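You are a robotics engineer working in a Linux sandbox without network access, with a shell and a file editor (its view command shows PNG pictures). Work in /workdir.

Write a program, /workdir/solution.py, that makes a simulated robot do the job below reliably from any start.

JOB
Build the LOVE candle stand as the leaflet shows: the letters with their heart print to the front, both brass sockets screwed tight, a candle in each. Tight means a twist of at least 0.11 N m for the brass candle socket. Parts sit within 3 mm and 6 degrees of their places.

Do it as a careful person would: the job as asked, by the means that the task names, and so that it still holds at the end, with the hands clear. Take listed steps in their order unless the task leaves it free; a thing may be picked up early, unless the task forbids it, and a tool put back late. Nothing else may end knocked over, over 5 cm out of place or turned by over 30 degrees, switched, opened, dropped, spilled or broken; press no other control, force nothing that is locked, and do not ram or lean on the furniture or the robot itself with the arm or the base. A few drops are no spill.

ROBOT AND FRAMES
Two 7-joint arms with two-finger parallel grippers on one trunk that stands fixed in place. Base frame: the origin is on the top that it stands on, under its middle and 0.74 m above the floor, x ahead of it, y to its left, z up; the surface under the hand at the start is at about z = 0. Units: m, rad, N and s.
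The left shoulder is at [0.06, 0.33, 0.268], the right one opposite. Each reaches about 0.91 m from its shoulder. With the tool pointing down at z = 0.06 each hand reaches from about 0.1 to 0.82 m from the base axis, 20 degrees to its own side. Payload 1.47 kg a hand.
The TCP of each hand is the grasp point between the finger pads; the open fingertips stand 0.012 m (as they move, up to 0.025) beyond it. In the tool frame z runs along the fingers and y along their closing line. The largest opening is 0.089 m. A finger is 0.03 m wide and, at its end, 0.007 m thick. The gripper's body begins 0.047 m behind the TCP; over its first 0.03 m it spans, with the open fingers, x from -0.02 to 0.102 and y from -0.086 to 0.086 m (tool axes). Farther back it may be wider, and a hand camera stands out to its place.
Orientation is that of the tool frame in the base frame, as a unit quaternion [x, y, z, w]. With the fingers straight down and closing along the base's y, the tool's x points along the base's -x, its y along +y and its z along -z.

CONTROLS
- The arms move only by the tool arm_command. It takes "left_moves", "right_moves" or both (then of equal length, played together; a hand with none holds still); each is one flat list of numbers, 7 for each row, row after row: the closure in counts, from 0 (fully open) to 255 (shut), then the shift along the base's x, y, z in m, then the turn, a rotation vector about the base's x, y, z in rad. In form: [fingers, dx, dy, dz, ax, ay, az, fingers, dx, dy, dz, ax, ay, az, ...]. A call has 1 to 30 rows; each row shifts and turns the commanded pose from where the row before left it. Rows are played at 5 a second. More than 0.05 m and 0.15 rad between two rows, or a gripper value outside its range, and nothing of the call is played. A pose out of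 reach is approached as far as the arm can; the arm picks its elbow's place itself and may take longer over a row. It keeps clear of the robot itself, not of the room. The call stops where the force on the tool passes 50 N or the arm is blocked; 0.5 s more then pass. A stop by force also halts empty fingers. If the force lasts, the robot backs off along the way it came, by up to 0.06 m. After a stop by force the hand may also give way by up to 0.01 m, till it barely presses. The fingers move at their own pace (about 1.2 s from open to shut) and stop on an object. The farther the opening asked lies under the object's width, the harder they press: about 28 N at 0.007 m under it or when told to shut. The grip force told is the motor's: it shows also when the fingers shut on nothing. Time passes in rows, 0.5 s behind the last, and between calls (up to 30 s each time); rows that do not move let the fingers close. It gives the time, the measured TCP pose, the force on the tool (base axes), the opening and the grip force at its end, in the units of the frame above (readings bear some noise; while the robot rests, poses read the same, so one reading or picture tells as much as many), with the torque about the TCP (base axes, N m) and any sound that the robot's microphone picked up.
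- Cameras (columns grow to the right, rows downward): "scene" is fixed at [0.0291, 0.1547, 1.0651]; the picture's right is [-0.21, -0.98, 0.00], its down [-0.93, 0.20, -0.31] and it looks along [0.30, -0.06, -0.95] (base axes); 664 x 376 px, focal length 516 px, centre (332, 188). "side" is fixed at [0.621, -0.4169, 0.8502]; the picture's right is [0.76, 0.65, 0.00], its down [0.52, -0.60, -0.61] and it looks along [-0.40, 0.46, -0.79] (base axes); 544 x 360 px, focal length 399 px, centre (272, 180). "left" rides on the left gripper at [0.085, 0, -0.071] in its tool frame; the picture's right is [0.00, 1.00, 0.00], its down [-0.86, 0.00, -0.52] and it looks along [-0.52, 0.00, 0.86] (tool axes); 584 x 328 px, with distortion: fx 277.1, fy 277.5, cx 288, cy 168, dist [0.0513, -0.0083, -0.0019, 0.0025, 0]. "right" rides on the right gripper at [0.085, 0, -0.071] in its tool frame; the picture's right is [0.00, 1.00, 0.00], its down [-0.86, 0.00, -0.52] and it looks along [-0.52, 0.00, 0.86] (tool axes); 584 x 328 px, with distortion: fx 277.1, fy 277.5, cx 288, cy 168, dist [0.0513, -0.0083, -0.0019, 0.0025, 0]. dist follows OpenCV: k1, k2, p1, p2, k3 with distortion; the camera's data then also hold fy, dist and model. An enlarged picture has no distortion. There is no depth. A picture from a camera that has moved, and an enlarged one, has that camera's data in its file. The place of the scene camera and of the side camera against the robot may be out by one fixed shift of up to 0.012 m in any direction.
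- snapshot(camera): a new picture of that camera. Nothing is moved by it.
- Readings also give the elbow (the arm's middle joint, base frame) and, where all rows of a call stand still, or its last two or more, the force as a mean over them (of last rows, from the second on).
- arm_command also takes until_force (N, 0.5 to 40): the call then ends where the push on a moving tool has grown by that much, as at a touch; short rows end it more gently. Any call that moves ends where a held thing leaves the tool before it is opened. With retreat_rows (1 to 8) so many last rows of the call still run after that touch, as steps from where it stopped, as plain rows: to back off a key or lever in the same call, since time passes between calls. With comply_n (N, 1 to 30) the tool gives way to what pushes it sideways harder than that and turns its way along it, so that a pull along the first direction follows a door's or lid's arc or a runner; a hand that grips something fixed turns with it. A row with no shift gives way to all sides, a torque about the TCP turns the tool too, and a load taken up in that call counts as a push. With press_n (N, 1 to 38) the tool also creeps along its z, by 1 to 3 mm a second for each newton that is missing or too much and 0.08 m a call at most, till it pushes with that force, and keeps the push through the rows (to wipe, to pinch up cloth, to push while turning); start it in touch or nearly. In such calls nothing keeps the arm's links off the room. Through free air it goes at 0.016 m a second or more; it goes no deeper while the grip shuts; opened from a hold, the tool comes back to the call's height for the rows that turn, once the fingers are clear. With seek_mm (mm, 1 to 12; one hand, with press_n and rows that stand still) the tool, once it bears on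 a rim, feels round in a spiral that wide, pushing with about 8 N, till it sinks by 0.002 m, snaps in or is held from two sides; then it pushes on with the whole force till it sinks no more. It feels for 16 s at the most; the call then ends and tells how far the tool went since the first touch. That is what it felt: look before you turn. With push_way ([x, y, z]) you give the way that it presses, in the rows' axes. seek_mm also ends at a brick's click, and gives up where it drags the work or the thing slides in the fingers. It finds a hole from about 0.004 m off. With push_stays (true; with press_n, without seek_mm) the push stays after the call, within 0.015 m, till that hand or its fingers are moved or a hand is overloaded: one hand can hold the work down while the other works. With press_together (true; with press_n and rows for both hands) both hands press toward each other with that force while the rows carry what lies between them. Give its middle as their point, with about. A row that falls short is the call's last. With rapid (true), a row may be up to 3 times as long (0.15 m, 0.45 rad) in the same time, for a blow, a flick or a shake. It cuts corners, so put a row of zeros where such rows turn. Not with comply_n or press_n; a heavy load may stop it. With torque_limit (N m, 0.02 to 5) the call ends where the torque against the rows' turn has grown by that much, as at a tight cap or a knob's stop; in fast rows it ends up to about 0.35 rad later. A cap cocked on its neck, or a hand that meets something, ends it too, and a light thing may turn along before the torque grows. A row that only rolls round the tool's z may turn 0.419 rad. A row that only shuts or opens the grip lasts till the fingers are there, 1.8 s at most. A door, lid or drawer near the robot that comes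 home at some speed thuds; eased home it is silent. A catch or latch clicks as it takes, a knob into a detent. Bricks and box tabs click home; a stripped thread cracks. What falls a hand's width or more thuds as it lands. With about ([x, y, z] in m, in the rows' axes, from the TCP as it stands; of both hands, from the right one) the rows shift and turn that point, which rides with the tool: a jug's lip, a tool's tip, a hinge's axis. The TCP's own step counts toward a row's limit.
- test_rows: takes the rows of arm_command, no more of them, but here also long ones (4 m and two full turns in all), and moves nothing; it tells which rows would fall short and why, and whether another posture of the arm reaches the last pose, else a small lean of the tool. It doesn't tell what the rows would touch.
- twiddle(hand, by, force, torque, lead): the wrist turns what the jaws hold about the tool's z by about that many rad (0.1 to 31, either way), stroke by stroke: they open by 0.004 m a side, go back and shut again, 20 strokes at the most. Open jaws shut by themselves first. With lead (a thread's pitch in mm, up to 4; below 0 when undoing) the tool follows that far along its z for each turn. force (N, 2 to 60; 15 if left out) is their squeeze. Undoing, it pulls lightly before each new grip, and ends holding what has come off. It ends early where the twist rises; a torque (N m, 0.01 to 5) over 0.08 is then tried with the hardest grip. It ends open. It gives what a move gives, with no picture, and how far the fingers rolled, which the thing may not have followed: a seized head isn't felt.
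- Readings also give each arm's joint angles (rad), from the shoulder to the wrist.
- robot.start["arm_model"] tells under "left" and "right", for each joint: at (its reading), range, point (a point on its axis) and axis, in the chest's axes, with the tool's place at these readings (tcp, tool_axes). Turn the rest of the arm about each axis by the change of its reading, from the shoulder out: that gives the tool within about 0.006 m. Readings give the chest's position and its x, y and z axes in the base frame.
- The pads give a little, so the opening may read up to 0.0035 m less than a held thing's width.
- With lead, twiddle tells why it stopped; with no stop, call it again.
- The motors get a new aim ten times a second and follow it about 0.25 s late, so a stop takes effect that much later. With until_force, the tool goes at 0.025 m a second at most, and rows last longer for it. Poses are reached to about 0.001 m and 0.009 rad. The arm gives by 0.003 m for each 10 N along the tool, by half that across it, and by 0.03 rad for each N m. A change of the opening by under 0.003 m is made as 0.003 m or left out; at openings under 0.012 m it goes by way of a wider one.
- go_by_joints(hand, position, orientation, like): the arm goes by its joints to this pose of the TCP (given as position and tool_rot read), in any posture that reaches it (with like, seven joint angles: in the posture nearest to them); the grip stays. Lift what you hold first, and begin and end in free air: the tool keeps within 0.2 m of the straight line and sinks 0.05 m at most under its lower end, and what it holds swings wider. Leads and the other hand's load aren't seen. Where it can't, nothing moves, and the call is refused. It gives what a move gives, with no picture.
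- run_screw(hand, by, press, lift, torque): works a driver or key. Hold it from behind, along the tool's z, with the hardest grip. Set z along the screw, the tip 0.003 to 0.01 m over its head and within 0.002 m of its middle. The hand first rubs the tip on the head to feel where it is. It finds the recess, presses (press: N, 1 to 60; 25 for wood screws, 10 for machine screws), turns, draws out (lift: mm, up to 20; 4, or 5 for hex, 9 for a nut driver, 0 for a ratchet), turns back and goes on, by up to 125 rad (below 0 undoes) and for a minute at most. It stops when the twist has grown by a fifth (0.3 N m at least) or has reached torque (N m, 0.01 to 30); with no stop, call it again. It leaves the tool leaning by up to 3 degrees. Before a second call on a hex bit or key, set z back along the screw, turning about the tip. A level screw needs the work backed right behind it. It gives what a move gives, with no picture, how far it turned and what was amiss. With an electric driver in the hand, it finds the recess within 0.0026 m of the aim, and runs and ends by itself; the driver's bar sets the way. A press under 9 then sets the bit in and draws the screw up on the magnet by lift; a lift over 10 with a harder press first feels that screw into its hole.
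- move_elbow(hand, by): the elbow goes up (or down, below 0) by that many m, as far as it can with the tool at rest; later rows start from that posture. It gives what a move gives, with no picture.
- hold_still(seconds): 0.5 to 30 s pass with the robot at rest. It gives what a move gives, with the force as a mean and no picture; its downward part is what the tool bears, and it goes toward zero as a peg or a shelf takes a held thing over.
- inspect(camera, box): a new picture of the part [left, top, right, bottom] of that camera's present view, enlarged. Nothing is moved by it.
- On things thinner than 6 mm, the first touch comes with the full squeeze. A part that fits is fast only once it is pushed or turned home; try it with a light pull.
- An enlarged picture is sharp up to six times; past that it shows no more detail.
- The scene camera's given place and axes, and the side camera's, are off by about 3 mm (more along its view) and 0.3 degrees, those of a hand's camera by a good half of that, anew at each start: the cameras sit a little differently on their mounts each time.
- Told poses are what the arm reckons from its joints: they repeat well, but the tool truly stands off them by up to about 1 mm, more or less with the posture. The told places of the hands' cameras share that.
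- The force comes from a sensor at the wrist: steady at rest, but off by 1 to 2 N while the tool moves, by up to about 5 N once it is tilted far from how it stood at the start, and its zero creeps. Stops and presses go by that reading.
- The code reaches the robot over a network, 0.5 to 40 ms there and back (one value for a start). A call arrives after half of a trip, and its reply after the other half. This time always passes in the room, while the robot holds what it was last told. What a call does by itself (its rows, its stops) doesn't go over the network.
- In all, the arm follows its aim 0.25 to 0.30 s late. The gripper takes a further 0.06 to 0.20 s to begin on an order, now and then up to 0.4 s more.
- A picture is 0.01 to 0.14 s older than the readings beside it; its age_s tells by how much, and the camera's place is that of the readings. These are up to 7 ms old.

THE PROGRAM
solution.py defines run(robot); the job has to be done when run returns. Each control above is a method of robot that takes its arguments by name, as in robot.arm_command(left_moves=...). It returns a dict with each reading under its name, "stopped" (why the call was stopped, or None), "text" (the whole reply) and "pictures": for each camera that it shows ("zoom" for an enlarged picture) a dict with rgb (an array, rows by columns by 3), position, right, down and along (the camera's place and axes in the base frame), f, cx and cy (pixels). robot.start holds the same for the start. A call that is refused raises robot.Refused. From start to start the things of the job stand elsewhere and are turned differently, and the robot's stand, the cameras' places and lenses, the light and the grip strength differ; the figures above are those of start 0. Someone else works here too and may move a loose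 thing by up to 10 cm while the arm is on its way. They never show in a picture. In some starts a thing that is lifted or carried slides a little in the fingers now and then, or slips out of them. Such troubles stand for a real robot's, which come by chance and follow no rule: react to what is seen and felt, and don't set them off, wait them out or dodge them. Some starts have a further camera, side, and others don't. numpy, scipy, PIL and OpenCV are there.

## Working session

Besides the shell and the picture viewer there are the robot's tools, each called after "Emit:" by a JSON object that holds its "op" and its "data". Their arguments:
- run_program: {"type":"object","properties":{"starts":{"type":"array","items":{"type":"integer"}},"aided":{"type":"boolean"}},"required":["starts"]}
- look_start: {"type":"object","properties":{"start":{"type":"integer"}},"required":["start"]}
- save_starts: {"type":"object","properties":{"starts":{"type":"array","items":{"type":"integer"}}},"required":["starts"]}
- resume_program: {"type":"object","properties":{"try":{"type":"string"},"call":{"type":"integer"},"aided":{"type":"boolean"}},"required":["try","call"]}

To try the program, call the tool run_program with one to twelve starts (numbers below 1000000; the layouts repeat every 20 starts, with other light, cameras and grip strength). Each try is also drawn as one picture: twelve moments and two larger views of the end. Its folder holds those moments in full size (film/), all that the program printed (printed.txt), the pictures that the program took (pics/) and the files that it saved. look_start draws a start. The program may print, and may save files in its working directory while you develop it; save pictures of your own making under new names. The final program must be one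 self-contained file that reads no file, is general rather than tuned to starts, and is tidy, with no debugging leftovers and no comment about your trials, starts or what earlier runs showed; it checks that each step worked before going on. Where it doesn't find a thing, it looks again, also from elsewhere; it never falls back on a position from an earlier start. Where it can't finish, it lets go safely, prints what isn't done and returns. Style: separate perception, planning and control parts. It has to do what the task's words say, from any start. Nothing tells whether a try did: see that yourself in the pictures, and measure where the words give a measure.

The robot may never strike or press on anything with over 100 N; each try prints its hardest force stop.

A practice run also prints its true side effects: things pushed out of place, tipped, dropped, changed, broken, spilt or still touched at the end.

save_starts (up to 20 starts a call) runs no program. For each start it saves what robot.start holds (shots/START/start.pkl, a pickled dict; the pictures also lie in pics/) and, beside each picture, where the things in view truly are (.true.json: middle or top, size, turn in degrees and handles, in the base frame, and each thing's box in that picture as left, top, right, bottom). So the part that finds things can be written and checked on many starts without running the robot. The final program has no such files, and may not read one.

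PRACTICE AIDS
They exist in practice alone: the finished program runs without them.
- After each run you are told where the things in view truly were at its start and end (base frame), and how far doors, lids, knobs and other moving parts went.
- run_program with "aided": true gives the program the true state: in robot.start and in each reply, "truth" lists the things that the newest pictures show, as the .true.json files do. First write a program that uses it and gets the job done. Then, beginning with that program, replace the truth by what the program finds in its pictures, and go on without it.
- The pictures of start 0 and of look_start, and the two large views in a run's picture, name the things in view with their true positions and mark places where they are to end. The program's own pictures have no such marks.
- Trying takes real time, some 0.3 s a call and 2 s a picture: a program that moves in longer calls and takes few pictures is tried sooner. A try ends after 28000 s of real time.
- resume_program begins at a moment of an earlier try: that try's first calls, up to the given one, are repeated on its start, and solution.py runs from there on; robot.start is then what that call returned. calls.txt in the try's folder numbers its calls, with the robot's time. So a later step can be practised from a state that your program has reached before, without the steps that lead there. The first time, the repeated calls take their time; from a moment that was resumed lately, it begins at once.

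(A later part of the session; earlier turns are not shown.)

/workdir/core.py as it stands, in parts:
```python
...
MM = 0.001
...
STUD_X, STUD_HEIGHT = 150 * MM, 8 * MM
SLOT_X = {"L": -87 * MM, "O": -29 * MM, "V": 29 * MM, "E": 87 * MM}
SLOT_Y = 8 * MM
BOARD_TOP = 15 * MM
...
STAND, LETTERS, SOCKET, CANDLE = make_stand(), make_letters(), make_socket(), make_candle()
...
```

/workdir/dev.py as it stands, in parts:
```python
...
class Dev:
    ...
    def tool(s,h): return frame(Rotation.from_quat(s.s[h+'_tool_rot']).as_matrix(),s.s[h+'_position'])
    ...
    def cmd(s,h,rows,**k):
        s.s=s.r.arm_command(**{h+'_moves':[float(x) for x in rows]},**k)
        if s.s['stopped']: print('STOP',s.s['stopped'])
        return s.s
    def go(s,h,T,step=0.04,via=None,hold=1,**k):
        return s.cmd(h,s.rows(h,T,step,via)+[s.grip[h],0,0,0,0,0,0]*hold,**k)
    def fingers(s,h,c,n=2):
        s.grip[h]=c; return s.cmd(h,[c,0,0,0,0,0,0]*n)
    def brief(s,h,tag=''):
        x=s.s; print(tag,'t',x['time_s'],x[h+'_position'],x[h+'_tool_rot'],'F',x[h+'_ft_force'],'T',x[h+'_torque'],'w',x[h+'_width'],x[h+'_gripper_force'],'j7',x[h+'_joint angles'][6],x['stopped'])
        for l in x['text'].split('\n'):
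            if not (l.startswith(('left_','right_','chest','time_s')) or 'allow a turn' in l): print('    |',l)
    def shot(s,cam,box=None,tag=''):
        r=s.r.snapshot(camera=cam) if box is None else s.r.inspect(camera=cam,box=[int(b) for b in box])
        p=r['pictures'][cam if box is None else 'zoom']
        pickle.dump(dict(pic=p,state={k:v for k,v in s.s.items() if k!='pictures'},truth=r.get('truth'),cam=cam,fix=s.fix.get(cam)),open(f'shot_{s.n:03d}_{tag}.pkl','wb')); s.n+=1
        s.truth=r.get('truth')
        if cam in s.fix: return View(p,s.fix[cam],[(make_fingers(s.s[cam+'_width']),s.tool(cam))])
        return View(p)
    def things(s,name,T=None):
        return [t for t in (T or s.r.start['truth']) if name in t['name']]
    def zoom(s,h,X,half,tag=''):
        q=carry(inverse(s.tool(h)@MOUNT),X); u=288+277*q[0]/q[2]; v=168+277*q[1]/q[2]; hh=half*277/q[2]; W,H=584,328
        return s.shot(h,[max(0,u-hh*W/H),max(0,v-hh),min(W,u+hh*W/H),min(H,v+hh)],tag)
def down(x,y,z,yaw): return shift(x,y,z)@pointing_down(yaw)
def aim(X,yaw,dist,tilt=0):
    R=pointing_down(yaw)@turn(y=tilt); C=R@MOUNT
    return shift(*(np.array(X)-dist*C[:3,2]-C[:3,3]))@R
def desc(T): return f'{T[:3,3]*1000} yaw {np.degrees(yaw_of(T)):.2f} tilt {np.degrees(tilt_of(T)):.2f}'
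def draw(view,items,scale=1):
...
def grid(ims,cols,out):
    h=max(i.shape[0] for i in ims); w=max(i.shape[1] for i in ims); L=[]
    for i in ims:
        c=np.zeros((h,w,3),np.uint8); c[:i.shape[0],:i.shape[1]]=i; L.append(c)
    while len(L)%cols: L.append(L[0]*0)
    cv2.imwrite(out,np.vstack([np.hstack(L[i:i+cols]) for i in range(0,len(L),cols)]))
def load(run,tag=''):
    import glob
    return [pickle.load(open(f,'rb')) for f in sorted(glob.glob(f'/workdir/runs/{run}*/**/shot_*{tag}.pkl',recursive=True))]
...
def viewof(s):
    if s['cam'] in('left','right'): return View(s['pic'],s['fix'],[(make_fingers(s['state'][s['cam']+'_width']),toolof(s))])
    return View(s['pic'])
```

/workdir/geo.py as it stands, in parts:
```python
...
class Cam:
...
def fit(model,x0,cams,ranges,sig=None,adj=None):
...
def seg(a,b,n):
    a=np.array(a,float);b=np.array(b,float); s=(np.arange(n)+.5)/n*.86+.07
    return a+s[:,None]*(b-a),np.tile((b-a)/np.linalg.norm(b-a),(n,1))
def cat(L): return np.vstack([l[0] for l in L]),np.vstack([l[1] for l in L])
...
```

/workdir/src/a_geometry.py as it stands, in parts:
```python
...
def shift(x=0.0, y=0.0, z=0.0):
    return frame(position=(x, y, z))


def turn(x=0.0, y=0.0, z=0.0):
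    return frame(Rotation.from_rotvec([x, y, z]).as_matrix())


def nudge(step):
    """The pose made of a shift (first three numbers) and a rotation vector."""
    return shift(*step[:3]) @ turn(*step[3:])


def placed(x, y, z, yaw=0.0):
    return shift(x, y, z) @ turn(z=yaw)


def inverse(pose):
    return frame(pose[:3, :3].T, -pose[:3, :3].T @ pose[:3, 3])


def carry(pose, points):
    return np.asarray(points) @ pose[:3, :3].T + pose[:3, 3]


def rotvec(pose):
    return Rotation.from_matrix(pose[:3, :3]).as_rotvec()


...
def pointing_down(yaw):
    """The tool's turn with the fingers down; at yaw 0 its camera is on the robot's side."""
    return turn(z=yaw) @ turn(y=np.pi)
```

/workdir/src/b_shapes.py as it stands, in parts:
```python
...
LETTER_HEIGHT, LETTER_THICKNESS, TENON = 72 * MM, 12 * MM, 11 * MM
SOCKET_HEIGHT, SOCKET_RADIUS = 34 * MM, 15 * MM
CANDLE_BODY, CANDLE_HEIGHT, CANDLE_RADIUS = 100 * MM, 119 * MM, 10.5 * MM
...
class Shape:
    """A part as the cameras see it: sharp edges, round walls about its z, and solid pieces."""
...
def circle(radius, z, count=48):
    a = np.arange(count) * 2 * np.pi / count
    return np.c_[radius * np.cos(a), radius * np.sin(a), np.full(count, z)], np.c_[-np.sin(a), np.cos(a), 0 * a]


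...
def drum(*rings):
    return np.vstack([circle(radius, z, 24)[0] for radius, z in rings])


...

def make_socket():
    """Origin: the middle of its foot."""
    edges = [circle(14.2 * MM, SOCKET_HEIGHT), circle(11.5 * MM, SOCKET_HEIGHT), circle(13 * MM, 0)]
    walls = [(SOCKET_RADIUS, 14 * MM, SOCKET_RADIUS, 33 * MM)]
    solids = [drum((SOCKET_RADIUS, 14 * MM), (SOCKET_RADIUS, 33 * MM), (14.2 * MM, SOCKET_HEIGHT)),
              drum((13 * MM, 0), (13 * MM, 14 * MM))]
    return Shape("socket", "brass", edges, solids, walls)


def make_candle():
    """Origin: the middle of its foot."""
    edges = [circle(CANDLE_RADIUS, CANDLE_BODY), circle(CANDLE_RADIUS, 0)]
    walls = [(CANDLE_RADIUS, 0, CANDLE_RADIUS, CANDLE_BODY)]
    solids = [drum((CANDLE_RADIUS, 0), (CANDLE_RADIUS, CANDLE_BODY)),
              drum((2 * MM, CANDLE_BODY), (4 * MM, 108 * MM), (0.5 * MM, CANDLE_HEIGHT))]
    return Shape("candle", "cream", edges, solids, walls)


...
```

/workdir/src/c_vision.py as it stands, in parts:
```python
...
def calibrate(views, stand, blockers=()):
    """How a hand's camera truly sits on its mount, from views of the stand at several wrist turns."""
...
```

View /workdir/tmp/a.png

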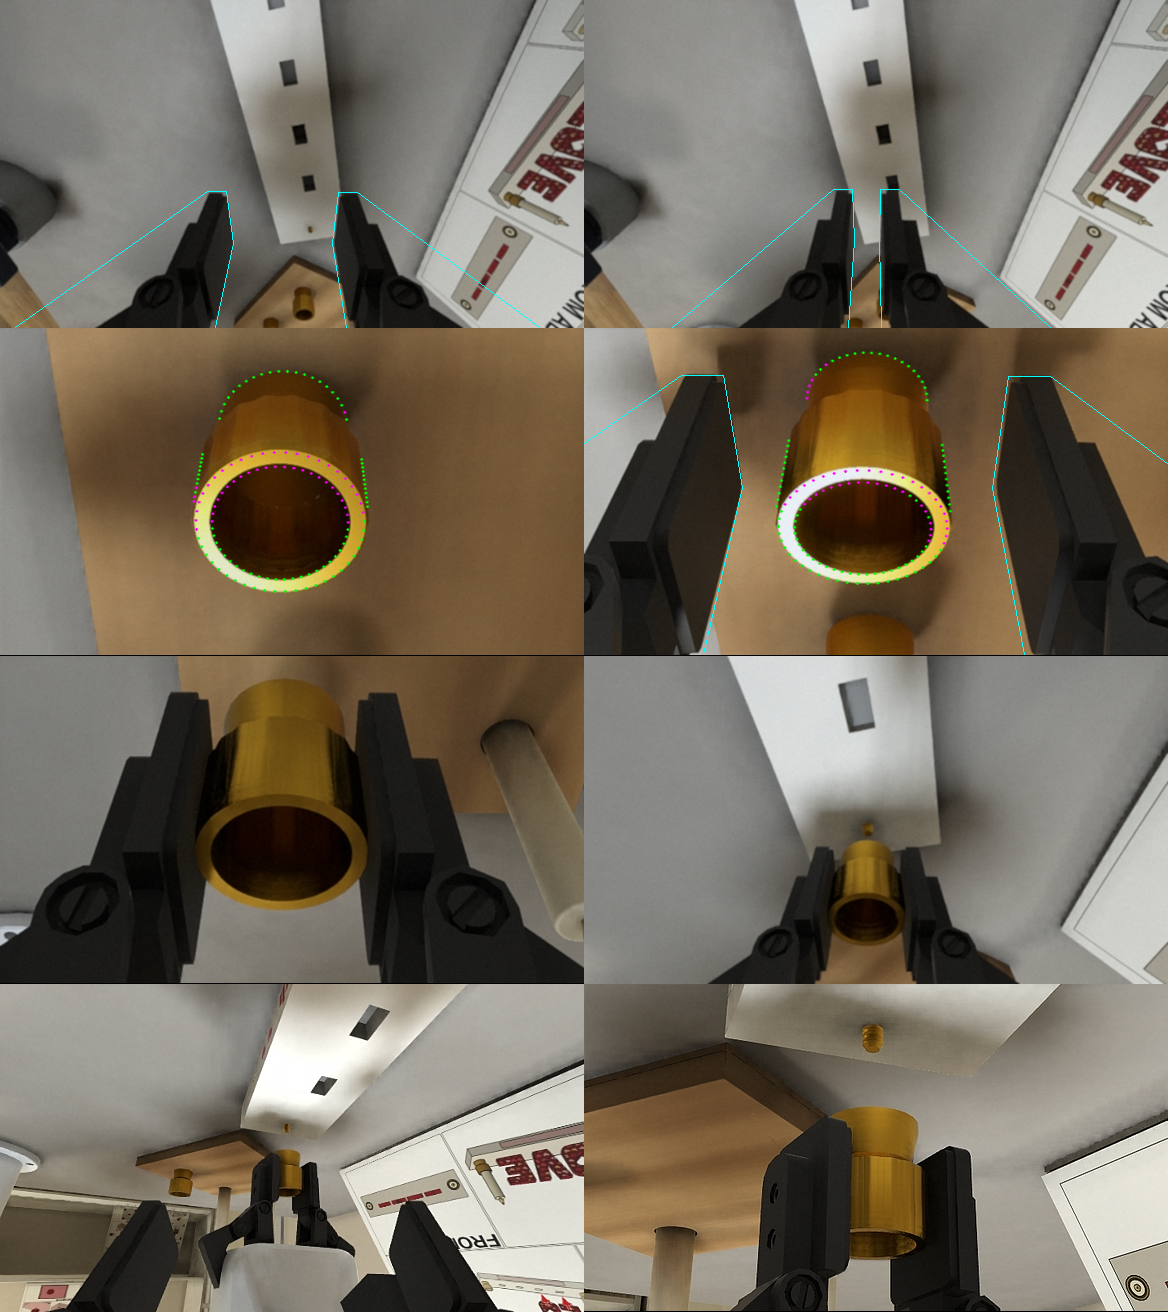

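```bash
cd /workdir; cat > m4.py <<'EOF'
import geo
from dev import *
S=load('004')
def cam(i):
    v=viewof(S[i]); c=geo.Cam(S[i]['pic']); c.c=v.pose[:3,3]; c.R=v.pose[:3,:3].T; return c
cams=[cam(10),cam(11)]
def model(x,c):
    o=np.array([x[0],x[1],.015]); d=c.c-o; a0=np.arctan2(d[1],d[0]); b=np.linspace(0,6.28,60); L=[]
    for r,z,a in ((x[2],.034,b),(x[3],.034,b),(x[4],0,a0+np.linspace(-1,1,20)),(x[5],x[6],a0+np.linspace(-1.1,1.1,20))):
        L.append((o+np.c_[r*np.cos(a),r*np.sin(a),0*a+z],np.c_[-np.sin(a),np.cos(a),0*a]))
    for s in(-1,1):
        a=a0+s*np.arccos(x[5]/np.hypot(*d[:2])); p=o+[x[5]*np.cos(a),x[5]*np.sin(a),0]; L.append(geo.seg(p+[0,0,.016],p+[0,0,.03],12))
    return geo.cat(L)
x=geo.fit(model,[.3507,-.1671,.0146,.0119,.013,.015,.012],cams,[6,4,3,2]); print(x*1000)
ims=[geo.draw(c,model(x,c)[0]) for c in cams]
grid(ims,2,'tmp/a.png')
EOF
python3 m4.py; tail -8 runs/004_start0/calls.txt
cat > solution.py <<'EOF'
import sys; sys.path.insert(0,'/workdir')
from dev import *
def run(robot):
    d=Dev(robot); h='right'; d.grip[h]=255
    d.fix[h]=nudge([0.0022,0.0013,0.0002,-0.0011,-0.0008,-0.0023]); S=placed(.32672,.11757,.026,np.radians(-79.16))
    B=S@shift(x=STUD_X); yaw=-1.57
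    d.go(h,down(B[0,3],B[1,3],0.034+0.032+0.004,yaw),hold=3); d.brief(h,'hover'); print(B[:3,3])
    d.cmd(h,[255,0,0,-0.001,0,0,0]*12,until_force=3); d.brief(h,'touch')
    d.zoom(h,B[:3,3]+[0,0,.03],0.035,'touch')
    d.cmd(h,[255,0,0,0,0,0,0]*4,press_n=5); d.brief(h,'press')
    d.cmd(h,[255,0,0,0,0,0,-0.3]*7,press_n=5); d.brief(h,'turn')
    d.cmd(h,[255,0,0,0.0005,0,0,0]*6,until_force=8); d.brief(h,'pull')
    d.cmd(h,[255,0,0,0,0,0,0]*4,press_n=2); d.brief(h,'press')
    for k in range(3):
        d.s=robot.twiddle(hand=h,by=20,lead=1.0,torque=0.16,force=15); d.brief(h,'twiddle')
        v=d.zoom(h,B[:3,3]+[0,0,.02],0.035,'tw')
        sg=fit([v],SOCKET,B,[.01,.01,.01,.02,.02,0],reach=6*MM); print(desc(inverse(B)@sg.pose),sg.support)
        if 'twist' in d.s['text'] or d.s['stopped']: break
    d.grip[h]=0; d.fingers(h,100); d.go(h,shift(z=0.08)@d.tool(h)); 
    v=d.shot(h,tag='after'); print(desc(fit([v],STAND,S,[.01,.01,0,0,0,.1]).pose))
    d.shot('scene')
EOF
```

```text
n 364 med 0.3099468536746465
[ 350.8692 -166.8923   14.4684   11.8124   12.6965   14.8613   14.868 ]
30 35.7 s arm_command
31 35.7 s inspect
32 37.5 s arm_command
33 39.1 s arm_command
34 39.1 s snapshot
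35 42.7 s arm_command
36 42.7 s snapshot
37 42.7 s inspect
```

View /workdir/tmp/a.png

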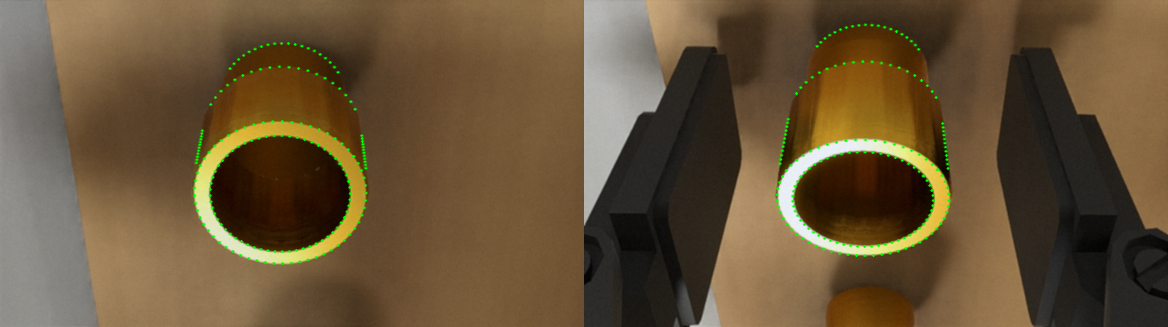

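Emit:
{"op": "resume_program", "data": {"try": "004_start0", "call": 33, "aided": true}}

```text
start 0: the program ran to its end; ended at 154 s after 15 calls; force stops 0; side effects: none; picture: runs/005_start0/film.png
truly, at the start (base frame, m): letter stand middle [0.326, 0.118, 0.017], turned -79.0 degrees; block letter l middle [0.403, 0.401, 0.045], turned -85.0 degrees; block letter o middle [0.294, 0.39, 0.045], turned -85.0 degrees; block letter v middle [0.394, 0.501, 0.045], turned -85.0 degrees; block letter e middle [0.284, 0.491, 0.045], turned -85.0 degrees; battery taper candle middle [0.43, -0.219, 0.063], turned -123.0 degrees; battery taper candle middle [0.381, -0.295, 0.063], turned -123.0 degrees; brass candle socket middle [0.35, -0.168, 0.032], turned -123.0 degrees; brass candle socket middle [0.301, -0.243, 0.032], turned -123.0 degrees; letter board middle [0.344, 0.446, 0.008], turned -85.0 degrees; candle board middle [0.363, -0.23, 0.008], turned -123.0 degrees; leaflet middle [0.618, 0.061, 0.133], turned -92.0 degrees
truly, at the end (base frame, m): letter stand middle [0.325, 0.116, 0.017], turned -80.0 degrees; block letter l middle [0.403, 0.401, 0.045], turned -85.0 degrees; block letter o middle [0.294, 0.39, 0.045], turned -85.0 degrees; block letter v middle [0.394, 0.501, 0.045], turned -85.0 degrees; block letter e middle [0.284, 0.491, 0.045], turned -85.0 degrees; battery taper candle middle [0.43, -0.219, 0.063], turned -123.0 degrees; battery taper candle middle [0.381, -0.295, 0.063], turned -123.0 degrees; brass candle socket middle [0.352, -0.031, 0.044], turned -78.0 degrees; brass candle socket middle [0.301, -0.243, 0.032], turned -123.0 degrees; candle board middle [0.363, -0.23, 0.008], turned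 -123.0 degrees; leaflet middle [0.618, 0.061, 0.133], turned -92.0 degrees; letter board middle [0.344, 0.446, 0.008], turned -85.0 degrees
hover t 40.5 [0.3554, -0.0298, 0.0698] [0.706, 0.708, 0.0, 0.002] F [0.3, -0.2, -0.5] T [0.03, 0.04, 0.01] w 0.03 28.5 j7 -0.806 None
[ 0.3549 -0.0298  0.026 ]
STOP stopped in row 9 (right hand): the force on the tool changed by as much as was asked; the commanded pose now lies on the row's line, as far along as the tool got
touch t 42.7 [0.3547, -0.0296, 0.0632] [0.706, 0.708, 0.0, 0.001] F [0.2, -0.3, -0.1] T [0.03, 0.13, 0.01] w 0.03 28.0 j7 -0.813 stopped in row 9 (right hand): the force on the tool changed by as much as was asked; the commanded pose now lies on the row's line, as far along as the tool got
    | stopped in row 9 (right hand): the force on the tool changed by as much as was asked; the commanded pose now lies on the row's line, as far along as the tool got
press t 44.1 [0.3547, -0.0296, 0.0632] [0.706, 0.708, 0.0, 0.001] F [-1.4, -2.3, 4.5] T [0.03, 0.15, 0.0] w 0.03 27.3 j7 -0.813 None
turn t 46.1 [0.3554, -0.0303, 0.0629] [0.966, -0.258, -0.001, 0.001] F [-2.8, -4.5, 6.4] T [0.04, 0.02, 0.03] w 0.03 28.1 j7 1.248 None
pull t 47.9 [0.3555, -0.0301, 0.0629] [0.966, -0.258, -0.001, 0.001] F [0.2, -2.4, -2.0] T [0.0, 0.01, 0.02] w 0.03 27.3 j7 1.246 None
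press t 49.2 [0.3555, -0.0298, 0.0628] [0.966, -0.258, -0.001, 0.001] F [0.9, -3.2, 1.2] T [-0.04, 0.05, 0.01] w 0.03 28.0 j7 1.248 None
twiddle t 115.0 [0.3519, -0.0301, 0.0595] [-0.255, 0.967, 0.003, 0.0] F [0.3, -0.1, -0.1] T [0.01, 0.05, 0.02] w 0.0448 0.1 j7 3.063 None
    | fingers rolled: 17.802
    | strokes: 7
[ 0.428  -3.1151  1.7055] yaw 0.00 tilt 0.88 0.9513888888888888
twiddle t 151.8 [0.3511, -0.0311, 0.0585] [0.966, -0.259, 0.001, -0.002] F [0.2, -0.2, -0.3] T [0.03, 0.02, 0.01] w 0.0452 0.0 j7 1.215 the twist at the wrist rose to the torque asked for
    | fingers rolled: 4.922
    | strokes: 4
    | stopped: the twist at the wrist rose to the torque asked for
[ 0.9227 -2.8671  0.9269] yaw -0.00 tilt 1.06 0.9166666666666666
[325.3476 116.0586  26.    ] yaw -79.86 tilt 0.00
```

```bash
cd /workdir; python3 - <<'EOF'
import re
p='src/b_shapes.py'; s=open(p).read()
a=s.index('def make_socket'); b=s.index('def make_candle')
s=s[:a]+'''def make_socket():
    """Origin: the middle of its foot."""
    edges = [circle(14.5 * MM, SOCKET_HEIGHT), circle(11.8 * MM, SOCKET_HEIGHT), circle(12.8 * MM, 0)]
    walls = [(SOCKET_RADIUS, 15 * MM, SOCKET_RADIUS, 33 * MM)]
    solids = [drum((SOCKET_RADIUS, 14 * MM), (SOCKET_RADIUS, 33 * MM), (14.5 * MM, SOCKET_HEIGHT)),
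              drum((12.8 * MM, 0), (11 * MM, 14 * MM))]
    return Shape("socket", "brass", edges, solids, walls)


'''+s[b:]
s=s.replace("SOCKET_HEIGHT, SOCKET_RADIUS = 34 * MM, 15 * MM","SOCKET_HEIGHT, SOCKET_RADIUS = 34 * MM, 14.9 * MM")
open(p,'w').write(s)
EOF
cat src/a_*.py src/b_*.py src/c_*.py > core.py; cat runs/005_start0/calls.txt | tail -18
cat > solution.py <<'EOF'
import sys; sys.path.insert(0,'/workdir')
from dev import *
def run(robot):
    d=Dev(robot); h='right'; d.grip[h]=255
    d.fix[h]=nudge([0.0022,0.0013,0.0002,-0.0011,-0.0008,-0.0023]); S=placed(.32672,.11757,.026,np.radians(-79.16))
    B=S@shift(x=STUD_X); yaw=-1.57
    d.go('left',aim(B[:3,3]+[0,0,.02],np.radians(-75),0.30,-0.75),hold=3); d.brief('left')
    d.go(h,down(B[0,3],B[1,3],0.09,-0.3),hold=1)
    d.go(h,down(B[0,3],B[1,3],0.034+0.032+0.002,-0.3),hold=3); d.brief(h,'hover'); print(B[:3,3])
    d.zoom('left',B[:3,3]+[0,0,.02],0.03,'side')
    d.cmd(h,[255,0,0,-0.001,0,0,0]*12,until_force=3); d.brief(h,'touch')
    def stroke(a,n):
        d.cmd(h,[255,0,0,-0.001*a/n/6.283,0,0,-a/n]*n+[255,0,0,0,0,0,0]*2,torque_limit=0.10); d.brief(h,'turn')
        return d.s['stopped']
    for k in range(9):
        y0=-0.3
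        st=stroke(3.14,12)
        if st: break
        d.fingers(h,135,1); d.cmd(h,[135,0,0,0,0,0,3.14/8]*8+[135,0,0,0,0,0,0]); 
        v=d.zoom(h,B[:3,3]+[0,0,.02],0.035,'tw')
        sg=fit([v],SOCKET,B@shift(z=0.003),[.01,.01,.01,.005,.005,0],reach=4*MM); print('   seen',desc(inverse(B)@sg.pose),sg.support)
        d.fingers(h,255,1)
    d.zoom('left',B[:3,3]+[0,0,.02],0.03,'side')
    for k in range(8):
        d.cmd(h,[255,0,0,0,0,0,-0.03]+[255,0,0,0,0,0,0]*3); d.brief(h,'more')
    d.fingers(h,100); d.go(h,shift(z=0.08)@d.tool(h)); 
    v=d.shot(h,tag='after'); print(desc(fit([v],STAND,S,[.01,.01,0,0,0,.1],reach=0.008).pose))
    d.zoom('left',B[:3,3]+[0,0,.02],0.03,'side')
    d.shot('left',tag='side')
    d.shot('scene')
EOF
```

```text
31 35.7 s inspect
32 37.5 s arm_command
33 39.1 s arm_command
34 40.5 s arm_command
35 42.7 s arm_command
36 42.7 s inspect
37 44.1 s arm_command
38 46.1 s arm_command
39 47.9 s arm_command
40 49.2 s arm_command
41 115.0 s twiddle
42 115.0 s inspect
43 151.8 s twiddle
44 151.8 s inspect
45 153.2 s arm_command
46 154.3 s arm_command
47 154.4 s snapshot
48 154.4 s snapshot
```

Emit:
{"op": "resume_program", "data": {"try": "004_start0", "call": 33, "aided": true}}

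```text
start 0: the program ran to its end; ended at 133 s after 56 calls; force stops 0; side effects: none; picture: runs/006_start0/film.png
truly, at the start (base frame, m): letter stand middle [0.326, 0.118, 0.017], turned -79.0 degrees; block letter l middle [0.403, 0.401, 0.045], turned -85.0 degrees; block letter o middle [0.294, 0.39, 0.045], turned -85.0 degrees; block letter v middle [0.394, 0.501, 0.045], turned -85.0 degrees; block letter e middle [0.284, 0.491, 0.045], turned -85.0 degrees; battery taper candle middle [0.43, -0.219, 0.063], turned -123.0 degrees; battery taper candle middle [0.381, -0.295, 0.063], turned -123.0 degrees; brass candle socket middle [0.35, -0.168, 0.032], turned -123.0 degrees; brass candle socket middle [0.301, -0.243, 0.032], turned -123.0 degrees; letter board middle [0.344, 0.446, 0.008], turned -85.0 degrees; candle board middle [0.363, -0.23, 0.008], turned -123.0 degrees; leaflet middle [0.618, 0.061, 0.133], turned -92.0 degrees
truly, at the end (base frame, m): letter stand middle [0.326, 0.118, 0.017], turned -79.0 degrees; block letter l middle [0.403, 0.401, 0.045], turned -85.0 degrees; block letter o middle [0.294, 0.39, 0.045], turned -85.0 degrees; block letter v middle [0.394, 0.501, 0.045], turned -85.0 degrees; block letter e middle [0.284, 0.491, 0.045], turned -85.0 degrees; battery taper candle middle [0.43, -0.219, 0.063], turned -123.0 degrees; battery taper candle middle [0.381, -0.295, 0.063], turned -123.0 degrees; brass candle socket middle [0.354, -0.03, 0.044], turned -16.0 degrees; brass candle socket middle [0.301, -0.243, 0.032], turned -123.0 degrees; candle board middle [0.363, -0.23, 0.008], turned -123.0 degrees; leaflet middle [0.618, 0.061, 0.133], turned -92.0 degrees; letter board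 middle [0.344, 0.446, 0.008], turned -85.0 degrees
 seen [-0.1299  0.0974  2.921 ] yaw -0.00 tilt 0.18 0.9452054794520548
turn t 81.9 [0.3543, -0.0299, 0.0635] [0.989, -0.146, 0.001, 0.0] F [0.2, 0.4, -0.5] T [-0.06, 0.02, 0.0] w 0.03 28.2 j7 1.028 None
   seen [-0.0287  0.5654  2.4413] yaw -0.00 tilt 0.18 0.9657534246575342
turn t 91.1 [0.3552, -0.0299, 0.0626] [0.989, -0.148, -0.001, -0.001] F [0.7, -2.1, -0.3] T [0.0, 0.03, 0.0] w 0.03 27.9 j7 1.016 None
   seen [-0.7134  0.1484  2.0006] yaw -0.00 tilt 0.20 0.9657534246575342
turn t 100.4 [0.3547, -0.0299, 0.0634] [0.989, -0.145, 0.001, 0.0] F [0.3, -1.7, -0.1] T [-0.04, 0.01, 0.03] w 0.03 27.8 j7 1.014 None
   seen [-0.5389 -0.4383  1.5929] yaw -0.00 tilt 0.16 0.952054794520548
turn t 110.8 [0.3552, -0.0296, 0.0635] [0.989, -0.145, 0.0, 0.001] F [0.0, 0.9, -0.4] T [-0.09, 0.04, 0.03] w 0.03 27.8 j7 1.026 None
   seen [0.2126 0.3614 0.8344] yaw -0.00 tilt 0.14 0.9517241379310345
STOP stopped in row 13 (right hand): the torque grew by the amount asked; the commanded pose is now the measured one
turn t 119.4 [0.3545, -0.03, 0.0628] [0.999, -0.044, 0.0, -0.002] F [-0.1, -0.7, 0.0] T [0.0, -0.01, -0.12] w 0.03 27.9 j7 0.82 stopped in row 13 (right hand): the torque grew by the amount asked; the commanded pose is now the measured one
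    | stopped in row 13 (right hand): the torque grew by the amount asked; the commanded pose is now the measured one
more t 120.8 [0.3545, -0.03, 0.0628] [0.999, -0.051, 0.0, -0.002] F [0.1, -0.4, 0.1] T [0.04, -0.02, 0.13] w 0.03 27.7 j7 0.836 None
more t 122.2 [0.3545, -0.0301, 0.0628] [0.998, -0.068, 0.0, -0.004] F [0.2, -0.5, -0.1] T [0.07, -0.01, 0.12] w 0.03 28.1 j7 0.869 None
more t 123.6 [0.3542, -0.0302, 0.0629] [0.997, -0.081, 0.001, -0.004] F [0.2, -0.6, -0.2] T [0.1, 0.0, 0.12] w 0.03 28.7 j7 0.894 None
more t 125.0 [0.3541, -0.0301, 0.063] [0.995, -0.096, 0.001, -0.003] F [0.3, -0.5, -0.1] T [0.08, 0.04, 0.15] w 0.03 27.3 j7 0.929 None
more t 126.3 [0.3541, -0.0301, 0.063] [0.994, -0.111, 0.001, -0.003] F [0.3, -0.3, 0.0] T [0.05, 0.02, 0.18] w 0.03 28.0 j7 0.958 None
more t 127.7 [0.3541, -0.0301, 0.063] [0.992, -0.126, 0.001, -0.003] F [0.4, -0.3, -0.2] T [0.04, 0.02, 0.18] w 0.03 27.7 j7 0.988 None
more t 129.1 [0.354, -0.0302, 0.0629] [0.99, -0.143, 0.002, -0.003] F [0.5, -0.3, -0.1] T [0.03, 0.04, 0.19] w 0.03 27.6 j7 1.021 None
more t 130.5 [0.354, -0.0302, 0.0629] [0.988, -0.156, 0.003, -0.004] F [0.8, -0.3, 0.3] T [0.03, 0.08, 0.2] w 0.03 28.2 j7 1.051 None
[326.5845 117.7083  26.    ] yaw -79.55 tilt 0.00
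```

```bash
cd /workdir; head -22 runs/006_start0/printed.txt | cut -c1-170; cat > v1.py <<'EOF'
from dev import *
S=[s for s in load('006') if s['cam']=='left']
grid([draw(viewof(s),[]) for s in S],2,'tmp/a.png')
EOF
python3 v1.py
```

```text
 t 42.1 [0.3067, 0.2015, 0.1676] [0.427, 0.849, -0.19, 0.246] F [-0.2, 0.5, -0.6] T [-0.12, -0.03, -0.01] w 0.0887 0.0 j7 -3.065 None
    | left hand out of reach, approached as far as the arm can: row 12 (row 12: joint 2, 7 at its end (1 is at the shoulder); short by 0.018 m and 0.105 rad)
hover t 46.2 [0.3549, -0.0298, 0.0671] [0.149, 0.989, -0.002, 0.001] F [0.4, 0.1, -0.5] T [-0.02, 0.06, 0.0] w 0.03 27.3 j7 -2.063 None
[ 0.3549 -0.0298  0.026 ]
STOP stopped in row 7 (right hand): the force on the tool changed by as much as was asked; the commanded pose now lies on the row's line, as far along as the tool got
touch t 48.1 [0.3547, -0.0298, 0.0631] [0.149, 0.989, 0.0, 0.001] F [-0.8, -0.7, -0.5] T [0.07, -0.07, 0.01] w 0.03 28.1 j7 -2.07 stopped in row 7 (right hand): the force
    | stopped in row 7 (right hand): the force on the tool changed by as much as was asked; the commanded pose now lies on the row's line, as far along as the tool got
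turn t 51.5 [0.355, -0.0298, 0.0627] [0.989, -0.145, 0.001, 0.0] F [0.6, -1.7, -3.0] T [-0.01, 0.0, -0.02] w 0.03 27.8 j7 1.014 None
   seen [-0.4014 -0.4181  3.8672] yaw -0.00 tilt 0.22 0.9794520547945206
turn t 61.6 [0.3548, -0.0297, 0.0637] [0.989, -0.145, 0.0, 0.001] F [0.0, 0.7, -0.7] T [-0.04, -0.02, -0.03] w 0.03 28.0 j7 1.028 None
   seen [-0.1354  0.3424  3.0915] yaw -0.00 tilt 0.20 0.9657534246575342
turn t 71.6 [0.3551, -0.03, 0.0638] [0.989, -0.146, 0.0, -0.002] F [0.3, 0.2, -0.2] T [-0.06, 0.04, 0.0] w 0.03 27.7 j7 1.026 None
   seen [-0.1299  0.0974  2.921 ] yaw -0.00 tilt 0.18 0.9452054794520548
turn t 81.9 [0.3543, -0.0299, 0.0635] [0.989, -0.146, 0.001, 0.0] F [0.2, 0.4, -0.5] T [-0.06, 0.02, 0.0] w 0.03 28.2 j7 1.028 None
   seen [-0.0287  0.5654  2.4413] yaw -0.00 tilt 0.18 0.9657534246575342
turn t 91.1 [0.3552, -0.0299, 0.0626] [0.989, -0.148, -0.001, -0.001] F [0.7, -2.1, -0.3] T [0.0, 0.03, 0.0] w 0.03 27.9 j7 1.016 None
   seen [-0.7134  0.1484  2.0006] yaw -0.00 tilt 0.20 0.9657534246575342
turn t 100.4 [0.3547, -0.0299, 0.0634] [0.989, -0.145, 0.001, 0.0] F [0.3, -1.7, -0.1] T [-0.04, 0.01, 0.03] w 0.03 27.8 j7 1.014 None
   seen [-0.5389 -0.4383  1.5929] yaw -0.00 tilt 0.16 0.952054794520548
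turn t 110.8 [0.3552, -0.0296, 0.0635] [0.989, -0.145, 0.0, 0.001] F [0.0, 0.9, -0.4] T [-0.09, 0.04, 0.03] w 0.03 27.8 j7 1.026 None
   seen [0.2126 0.3614 0.8344] yaw -0.00 tilt 0.14 0.9517241379310345
STOP stopped in row 13 (right hand): the torque grew by the amount asked; the commanded pose is now the measured one
```

View /workdir/tmp/a.png

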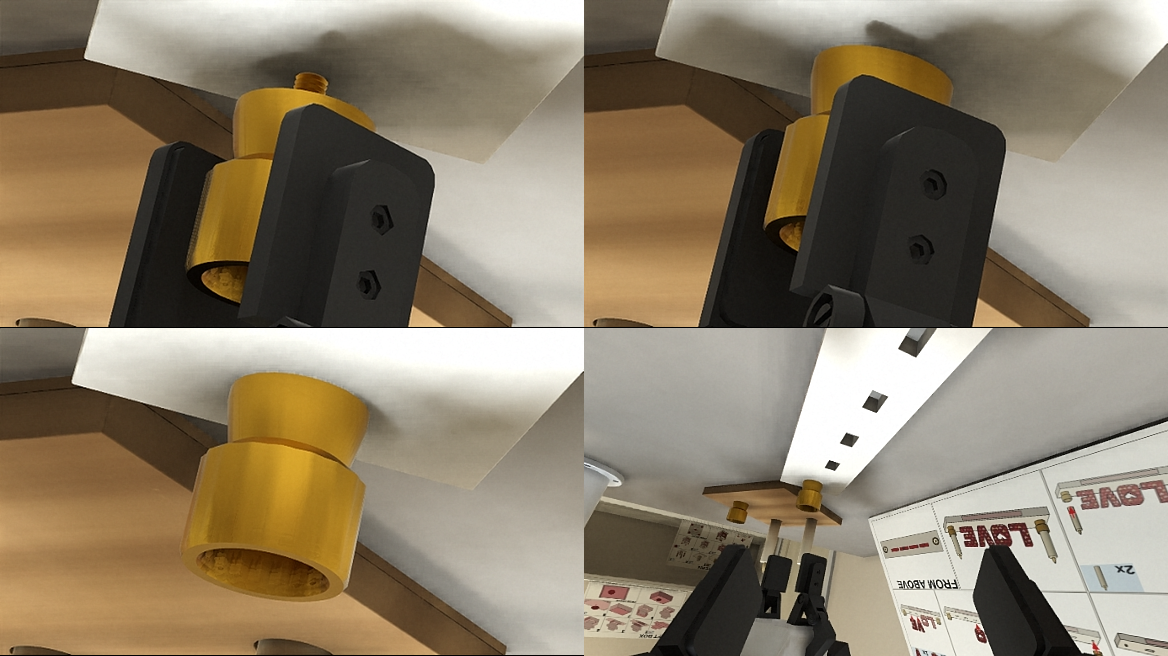

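```bash
cd /workdir; tail -3 runs/006_start0/calls.txt
cat > solution.py <<'EOF'
import sys; sys.path.insert(0,'/workdir')
from dev import *
def settle(d,h,T,n=4):
    for k in range(n):
        e=T[:3,3]-d.tool(h)[:3,3]; r=rotvec(T@inverse(d.tool(h))); print('   err',e*1000,r*1000)
        if np.linalg.norm(e)<0.0003 and np.linalg.norm(r)<0.004: break
        d.go(h,T,hold=2)
def run(robot):
    d=Dev(robot); h='right'; d.grip[h]=100
    d.fix[h]=nudge([0.0022,0.0013,0.0002,-0.0011,-0.0008,-0.0023]); S=placed(.32658,.11771,.026,np.radians(-79.55))
    d.go(h,down(.33,-.2,.25,-1.0))
    for k in range(6):
        d.cmd(h,[100,0.0003,0,-0.0003,0,0,0]); print(d.s['right_position'])
    for k in range(3):
        d.cmd(h,[100,0,0,0,0,0,0]); print('zero',d.s['right_position'])
    for k in range(4):
        d.cmd(h,[100,-0.0003,0,0.0003,0,0,0]); print(d.s['right_position'])
    for k in range(4):
        s=(-1)**k; d.cmd(h,[100,0.02*s,0.02*s,0,0,0,0.1*s]*3); print(d.s['right_position'],d.s['right_tool_rot'])
    h='left'; c=S[:3,3]; views=[]
    d.go(h,down(c[0],c[1]+.05,0.22,0))
    for yaw in (0.3,1.4,2.5,3.5):
        d.go(h,down(c[0],c[1],0.15,yaw),hold=3)
        views.append(d.shot(h,tag='cal'))
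    fix,sg=calibrate(views,S); print('fix',fix[:3,3],rotvec(fix),desc(sg.pose),sg.support); d.fix[h]=fix; S=sg.pose
    for nm in 'LO':
        t=d.things('letter '+nm.lower())[0]; P=placed(*t['centre'][:2],BOARD_TOP,np.radians(t['yaw'])); sh=LETTERS[nm]
        G=shift(x=-0.008 if nm=='L' else 0,z=0.040)@pointing_down(np.pi)
        d.grip[h]=150
        d.go(h,shift(z=0.12)@P@G); d.go(h,shift(z=0.07)@P@G,hold=3)
        v=d.zoom(h,carry(P,sh.middle),0.055,'let'); sg=fit([v],sh,P,[.01,.01,.0003,.02,.005,.05]); print(nm,desc(sg.pose),sg.support); P=sg.pose
        d.go(h,P@G,step=0.02,hold=2); settle(d,h,P@G)
        v=d.zoom(h,carry(P,sh.middle),0.05,'let'); sg=fit([v],sh,P,[.01,.01,.0003,.02,.005,.05]); print(nm,desc(sg.pose),sg.support); P=sg.pose
        d.fingers(h,255); d.brief(h,'grip')
        d.cmd(h,[255,0,0,.004,0,0,0]*2+[255,0,0,0,0,0,0]*2); d.brief(h,'pull')
        d.go(h,shift(z=0.1)@d.tool(h),hold=3)
        P=d.tool(h)@inverse(G)
        v=d.zoom(h,carry(P,sh.middle),0.05,'held'); sg=fit([v],sh,P,[.01,.001,.01,.005,.1,.005]); print('held',desc(inverse(P)@sg.pose),sg.support); H=inverse(d.tool(h))@sg.pose
        B=S@shift(SLOT_X[nm],SLOT_Y,0)
        d.go(h,shift(z=0.1)@B@inverse(H)); d.go(h,shift(z=0.025)@B@inverse(H),hold=3)
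        v=d.shot(h,tag='over'); P=d.tool(h)@H
        sg=fit([v],STAND,S,[.01,.01,0,0,0,.1],blockers=[(sh,P)]); print('stand',desc(sg.pose),sg.support); S=sg.pose
        B=S@shift(SLOT_X[nm],SLOT_Y,0)
        T=shift(z=0.013)@B@inverse(H); d.go(h,T,hold=2); settle(d,h,T)
        d.cmd(h,[255,0,0,-0.001,0,0,0]*18,until_force=6); d.brief(h,'in'); print(desc(inverse(B)@d.tool(h)@H))
        d.cmd(h,[255,0,0,0,0,0,0]*4,press_n=10); d.brief(h,'press'); print(desc(inverse(B)@d.tool(h)@H))
        d.cmd(h,[255,0,0,0.001,0,0,0]*2)
        d.fingers(h,150); d.go(h,shift(z=0.07)@d.tool(h),hold=3)
        v=d.zoom(h,carry(B,sh.middle),0.055,'done'); sg=fit([v],sh,B,[.01,.01,.01,.05,.05,.05]); print('done',desc(inverse(B)@sg.pose),sg.support)
        d.go(h,shift(z=0.06)@d.tool(h))
    d.go(h,down(.3,.4,.25,1.5))
    h='right'; t=d.things('taper')[0]; P=placed(*t['centre'][:2],0.003); yaw=-0.5
    d.go(h,down(P[0,3],P[1,3],0.2,yaw)); d.go(h,down(P[0,3],P[1,3],0.16,yaw),hold=3)
    v=d.zoom(h,carry(P,CANDLE.middle),0.06,'cand'); sg=fit([v],CANDLE,P,[.01,.01,0,.03,.03,0]); print('candle',desc(sg.pose),sg.support); P=sg.pose
    g=carry(P,[0,0,0.085]); d.go(h,down(*g,yaw),step=0.02,hold=2); d.zoom(h,g-[0,0,.02],0.06,'cand')
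    d.fingers(h,255); d.brief(h,'grip')
    d.cmd(h,[255,0,0,.004,0,0,0]*2+[255,0,0,0,0,0,0]*2); d.brief(h,'pull')
    d.go(h,shift(z=0.1)@d.tool(h),hold=3)
    P=d.tool(h)@turn(y=np.pi)@shift(z=-0.085)
    v=d.zoom(h,carry(P,CANDLE.middle),0.06,'held'); sg=fit([v],CANDLE,P,[.01,.01,.01,.03,.03,0]); print('held',desc(inverse(P)@sg.pose),sg.support); H=inverse(d.tool(h))@sg.pose
    B=S@shift(x=STUD_X); d.go(h,down(B[0,3],B[1,3],0.2,yaw)); d.go(h,down(B[0,3],B[1,3],0.17,yaw),hold=3)
    v=d.zoom(h,carry(B,SOCKET.middle),0.04,'over'); sg=fit([v],SOCKET,B,[.01,.01,.001,0,0,0],blockers=[(CANDLE,d.tool(h)@H)]); print('socket',desc(inverse(B)@sg.pose),sg.support)
    T=placed(B[0,3],B[1,3],0.062,yaw)@inverse(H); d.go(h,T,hold=2); settle(d,h,T)
    d.cmd(h,[255,0,0,-0.001,0,0,0]*30,until_force=6); d.brief(h,'in'); print(desc(inverse(B)@d.tool(h)@H))
    d.cmd(h,[255,0,0,0,0,0,0]*4,press_n=10); d.brief(h,'press'); print(desc(inverse(B)@d.tool(h)@H))
    d.cmd(h,[255,0,0,0.001,0,0,0]*2)
    d.fingers(h,120); P=d.tool(h)@H; d.go(h,shift(z=0.07)@d.tool(h),hold=3)
    v=d.zoom(h,carry(P,CANDLE.middle),0.06,'done'); sg=fit([v],CANDLE,P,[.01,.01,.01,.05,.05,0],blockers=[(SOCKET,B)]); print('done',desc(inverse(B)@sg.pose),sg.support)
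    d.shot('scene'); print([ (t['name'],t['centre'],t['tilt'],t['foot_top_z']) for t in d.truth])
EOF
```

```text
87 133.3 s inspect
88 133.3 s snapshot
89 133.3 s snapshot
```

Emit:
{"op": "resume_program", "data": {"try": "006_start0", "call": 85, "aided": true}}

```text
start 0: the program ran to its end; ended at 266 s after 104 calls; force stops 0; side effects: none; picture: runs/007_start0/film.png
truly, at the start (base frame, m): letter stand middle [0.326, 0.118, 0.017], turned -79.0 degrees; block letter l middle [0.403, 0.401, 0.045], turned -85.0 degrees; block letter o middle [0.294, 0.39, 0.045], turned -85.0 degrees; block letter v middle [0.394, 0.501, 0.045], turned -85.0 degrees; block letter e middle [0.284, 0.491, 0.045], turned -85.0 degrees; battery taper candle middle [0.43, -0.219, 0.063], turned -123.0 degrees; battery taper candle middle [0.381, -0.295, 0.063], turned -123.0 degrees; brass candle socket middle [0.35, -0.168, 0.032], turned -123.0 degrees; brass candle socket middle [0.301, -0.243, 0.032], turned -123.0 degrees; letter board middle [0.344, 0.446, 0.008], turned -85.0 degrees; candle board middle [0.363, -0.23, 0.008], turned -123.0 degrees; leaflet middle [0.618, 0.061, 0.133], turned -92.0 degrees
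truly, at the end (base frame, m): letter stand middle [0.326, 0.118, 0.017], turned -79.0 degrees; block letter l middle [0.318, 0.204, 0.057], turned -79.0 degrees; block letter o middle [0.329, 0.147, 0.057], turned -79.0 degrees; block letter v middle [0.394, 0.501, 0.045], turned -85.0 degrees; block letter e middle [0.284, 0.491, 0.045], turned -85.0 degrees; battery taper candle middle [0.353, -0.03, 0.099], turned -121.0 degrees; battery taper candle middle [0.381, -0.295, 0.063], turned -123.0 degrees; brass candle socket middle [0.354, -0.03, 0.044], turned -16.0 degrees; brass candle socket middle [0.301, -0.243, 0.032], turned -123.0 degrees; letter board middle [0.344, 0.446, 0.008], turned -85.0 degrees; candle board middle [0.363, -0.23, 0.008], turned -123.0 degrees; leaflet middle [0.618, 0.061, 0.133], turned -92.0 degrees
017  0.1476 -0.4295] yaw -0.11 tilt 0.33
done [-0.4467 -0.3588 -0.1003] yaw 0.12 tilt 0.56 0.9927007299270073
candle [ 429.6272 -218.7547    3.    ] yaw 0.00 tilt 0.27 0.7623762376237624
grip t 241.5 [0.4294, -0.2185, 0.0883] [0.244, 0.97, 0.0, -0.001] F [0.5, -0.1, 0.2] T [0.04, 0.06, 0.01] w 0.0207 28.1 j7 -1.843 None
pull t 242.9 [0.4293, -0.2185, 0.0958] [0.244, 0.97, 0.0, -0.001] F [0.5, -0.5, -0.3] T [0.08, 0.09, 0.01] w 0.0207 28.3 j7 -1.847 None
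held [ 1.7109  0.2873 -1.3687] yaw -0.00 tilt 0.75 0.7327586206896551
socket [-0.0211 -0.8332  0.5778] yaw -0.00 tilt 0.00 0.9166666666666666
   err [-0.813  -0.3434 -0.0191] [0.8269 1.6042 1.1041]
   err [0.387  0.4566 0.0809] [0.8269 1.6042 1.1041]
   err [ 0.187  -0.4434  0.0809] [0.8269 1.6042 1.1041]
   err [ 0.187  -0.4434  0.0809] [0.8269 1.6042 1.1041]
STOP stopped in row 27 (right hand): the force on the tool changed by as much as was asked; the commanded pose now lies on the row's line, as far along as the tool got
in t 260.0 [0.3547, -0.0291, 0.1244] [0.243, 0.97, -0.004, -0.01] F [0.3, -0.6, 0.6] T [0.05, 0.04, 0.0] w 0.0207 28.3 j7 -1.874 stopped in row 27 (right hand): the force on the tool changed by as much as was asked; the commanded pose now lies on the row's line, as far along as the tool got
    | stopped in row 27 (right hand): the force on the tool changed by as much as was asked; the commanded pose now lies on the row's line, as far along as the tool got
[ 0.4467 -0.2111 11.9745] yaw 51.14 tilt 0.48
press t 261.4 [0.3551, -0.0288, 0.1244] [0.244, 0.97, -0.005, -0.01] F [-1.7, -2.8, 6.6] T [-0.09, 0.13, 0.01] w 0.0207 28.6 j7 -1.887 None
[ 0.3843  0.1641 11.9764] yaw 51.03 tilt 0.52
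done [-3.5696 -4.697  10.2118] yaw 51.03 tilt 3.31 0.8782051282051282
[('letter stand', [0.326, 0.118, 0.017], 0, [0.0, 0.034]), ('block letter l', [0.318, 0.204, 0.057], 0, [0.016, 0.099]), ('block letter o', [0.329, 0.147, 0.057], 1, [0.015, 0.099]), ('block letter v', [0.394, 0.501, 0.045], 0, [0.004, 0.087]), ('block letter e', [0.284, 0.491, 0.045], 0, [0.004, 0.087]), ('battery taper candle', [0.353, -0.03, 0.099], 0, [0.039, 0.158]), ('battery taper candle', [0.381, -0.295, 0.063], 0, [0.003, 0.122]), ('brass candle socket', [0.354, -0.03, 0.044], 0, [0.027, 0.061]), ('brass candle socket', [0.301, -0.243, 0.032], 0, [0.015, 0.049]), ('letter board', [0.344, 0.446, 0.008], 0, [0.0, 0.015]), ('candle board', [0.363, -0.23, 0.008], 0, [0.0, 0.015]), ('leaflet', [0.618, 0.061, 0.133], 0, [0.0, 0.265])]
```

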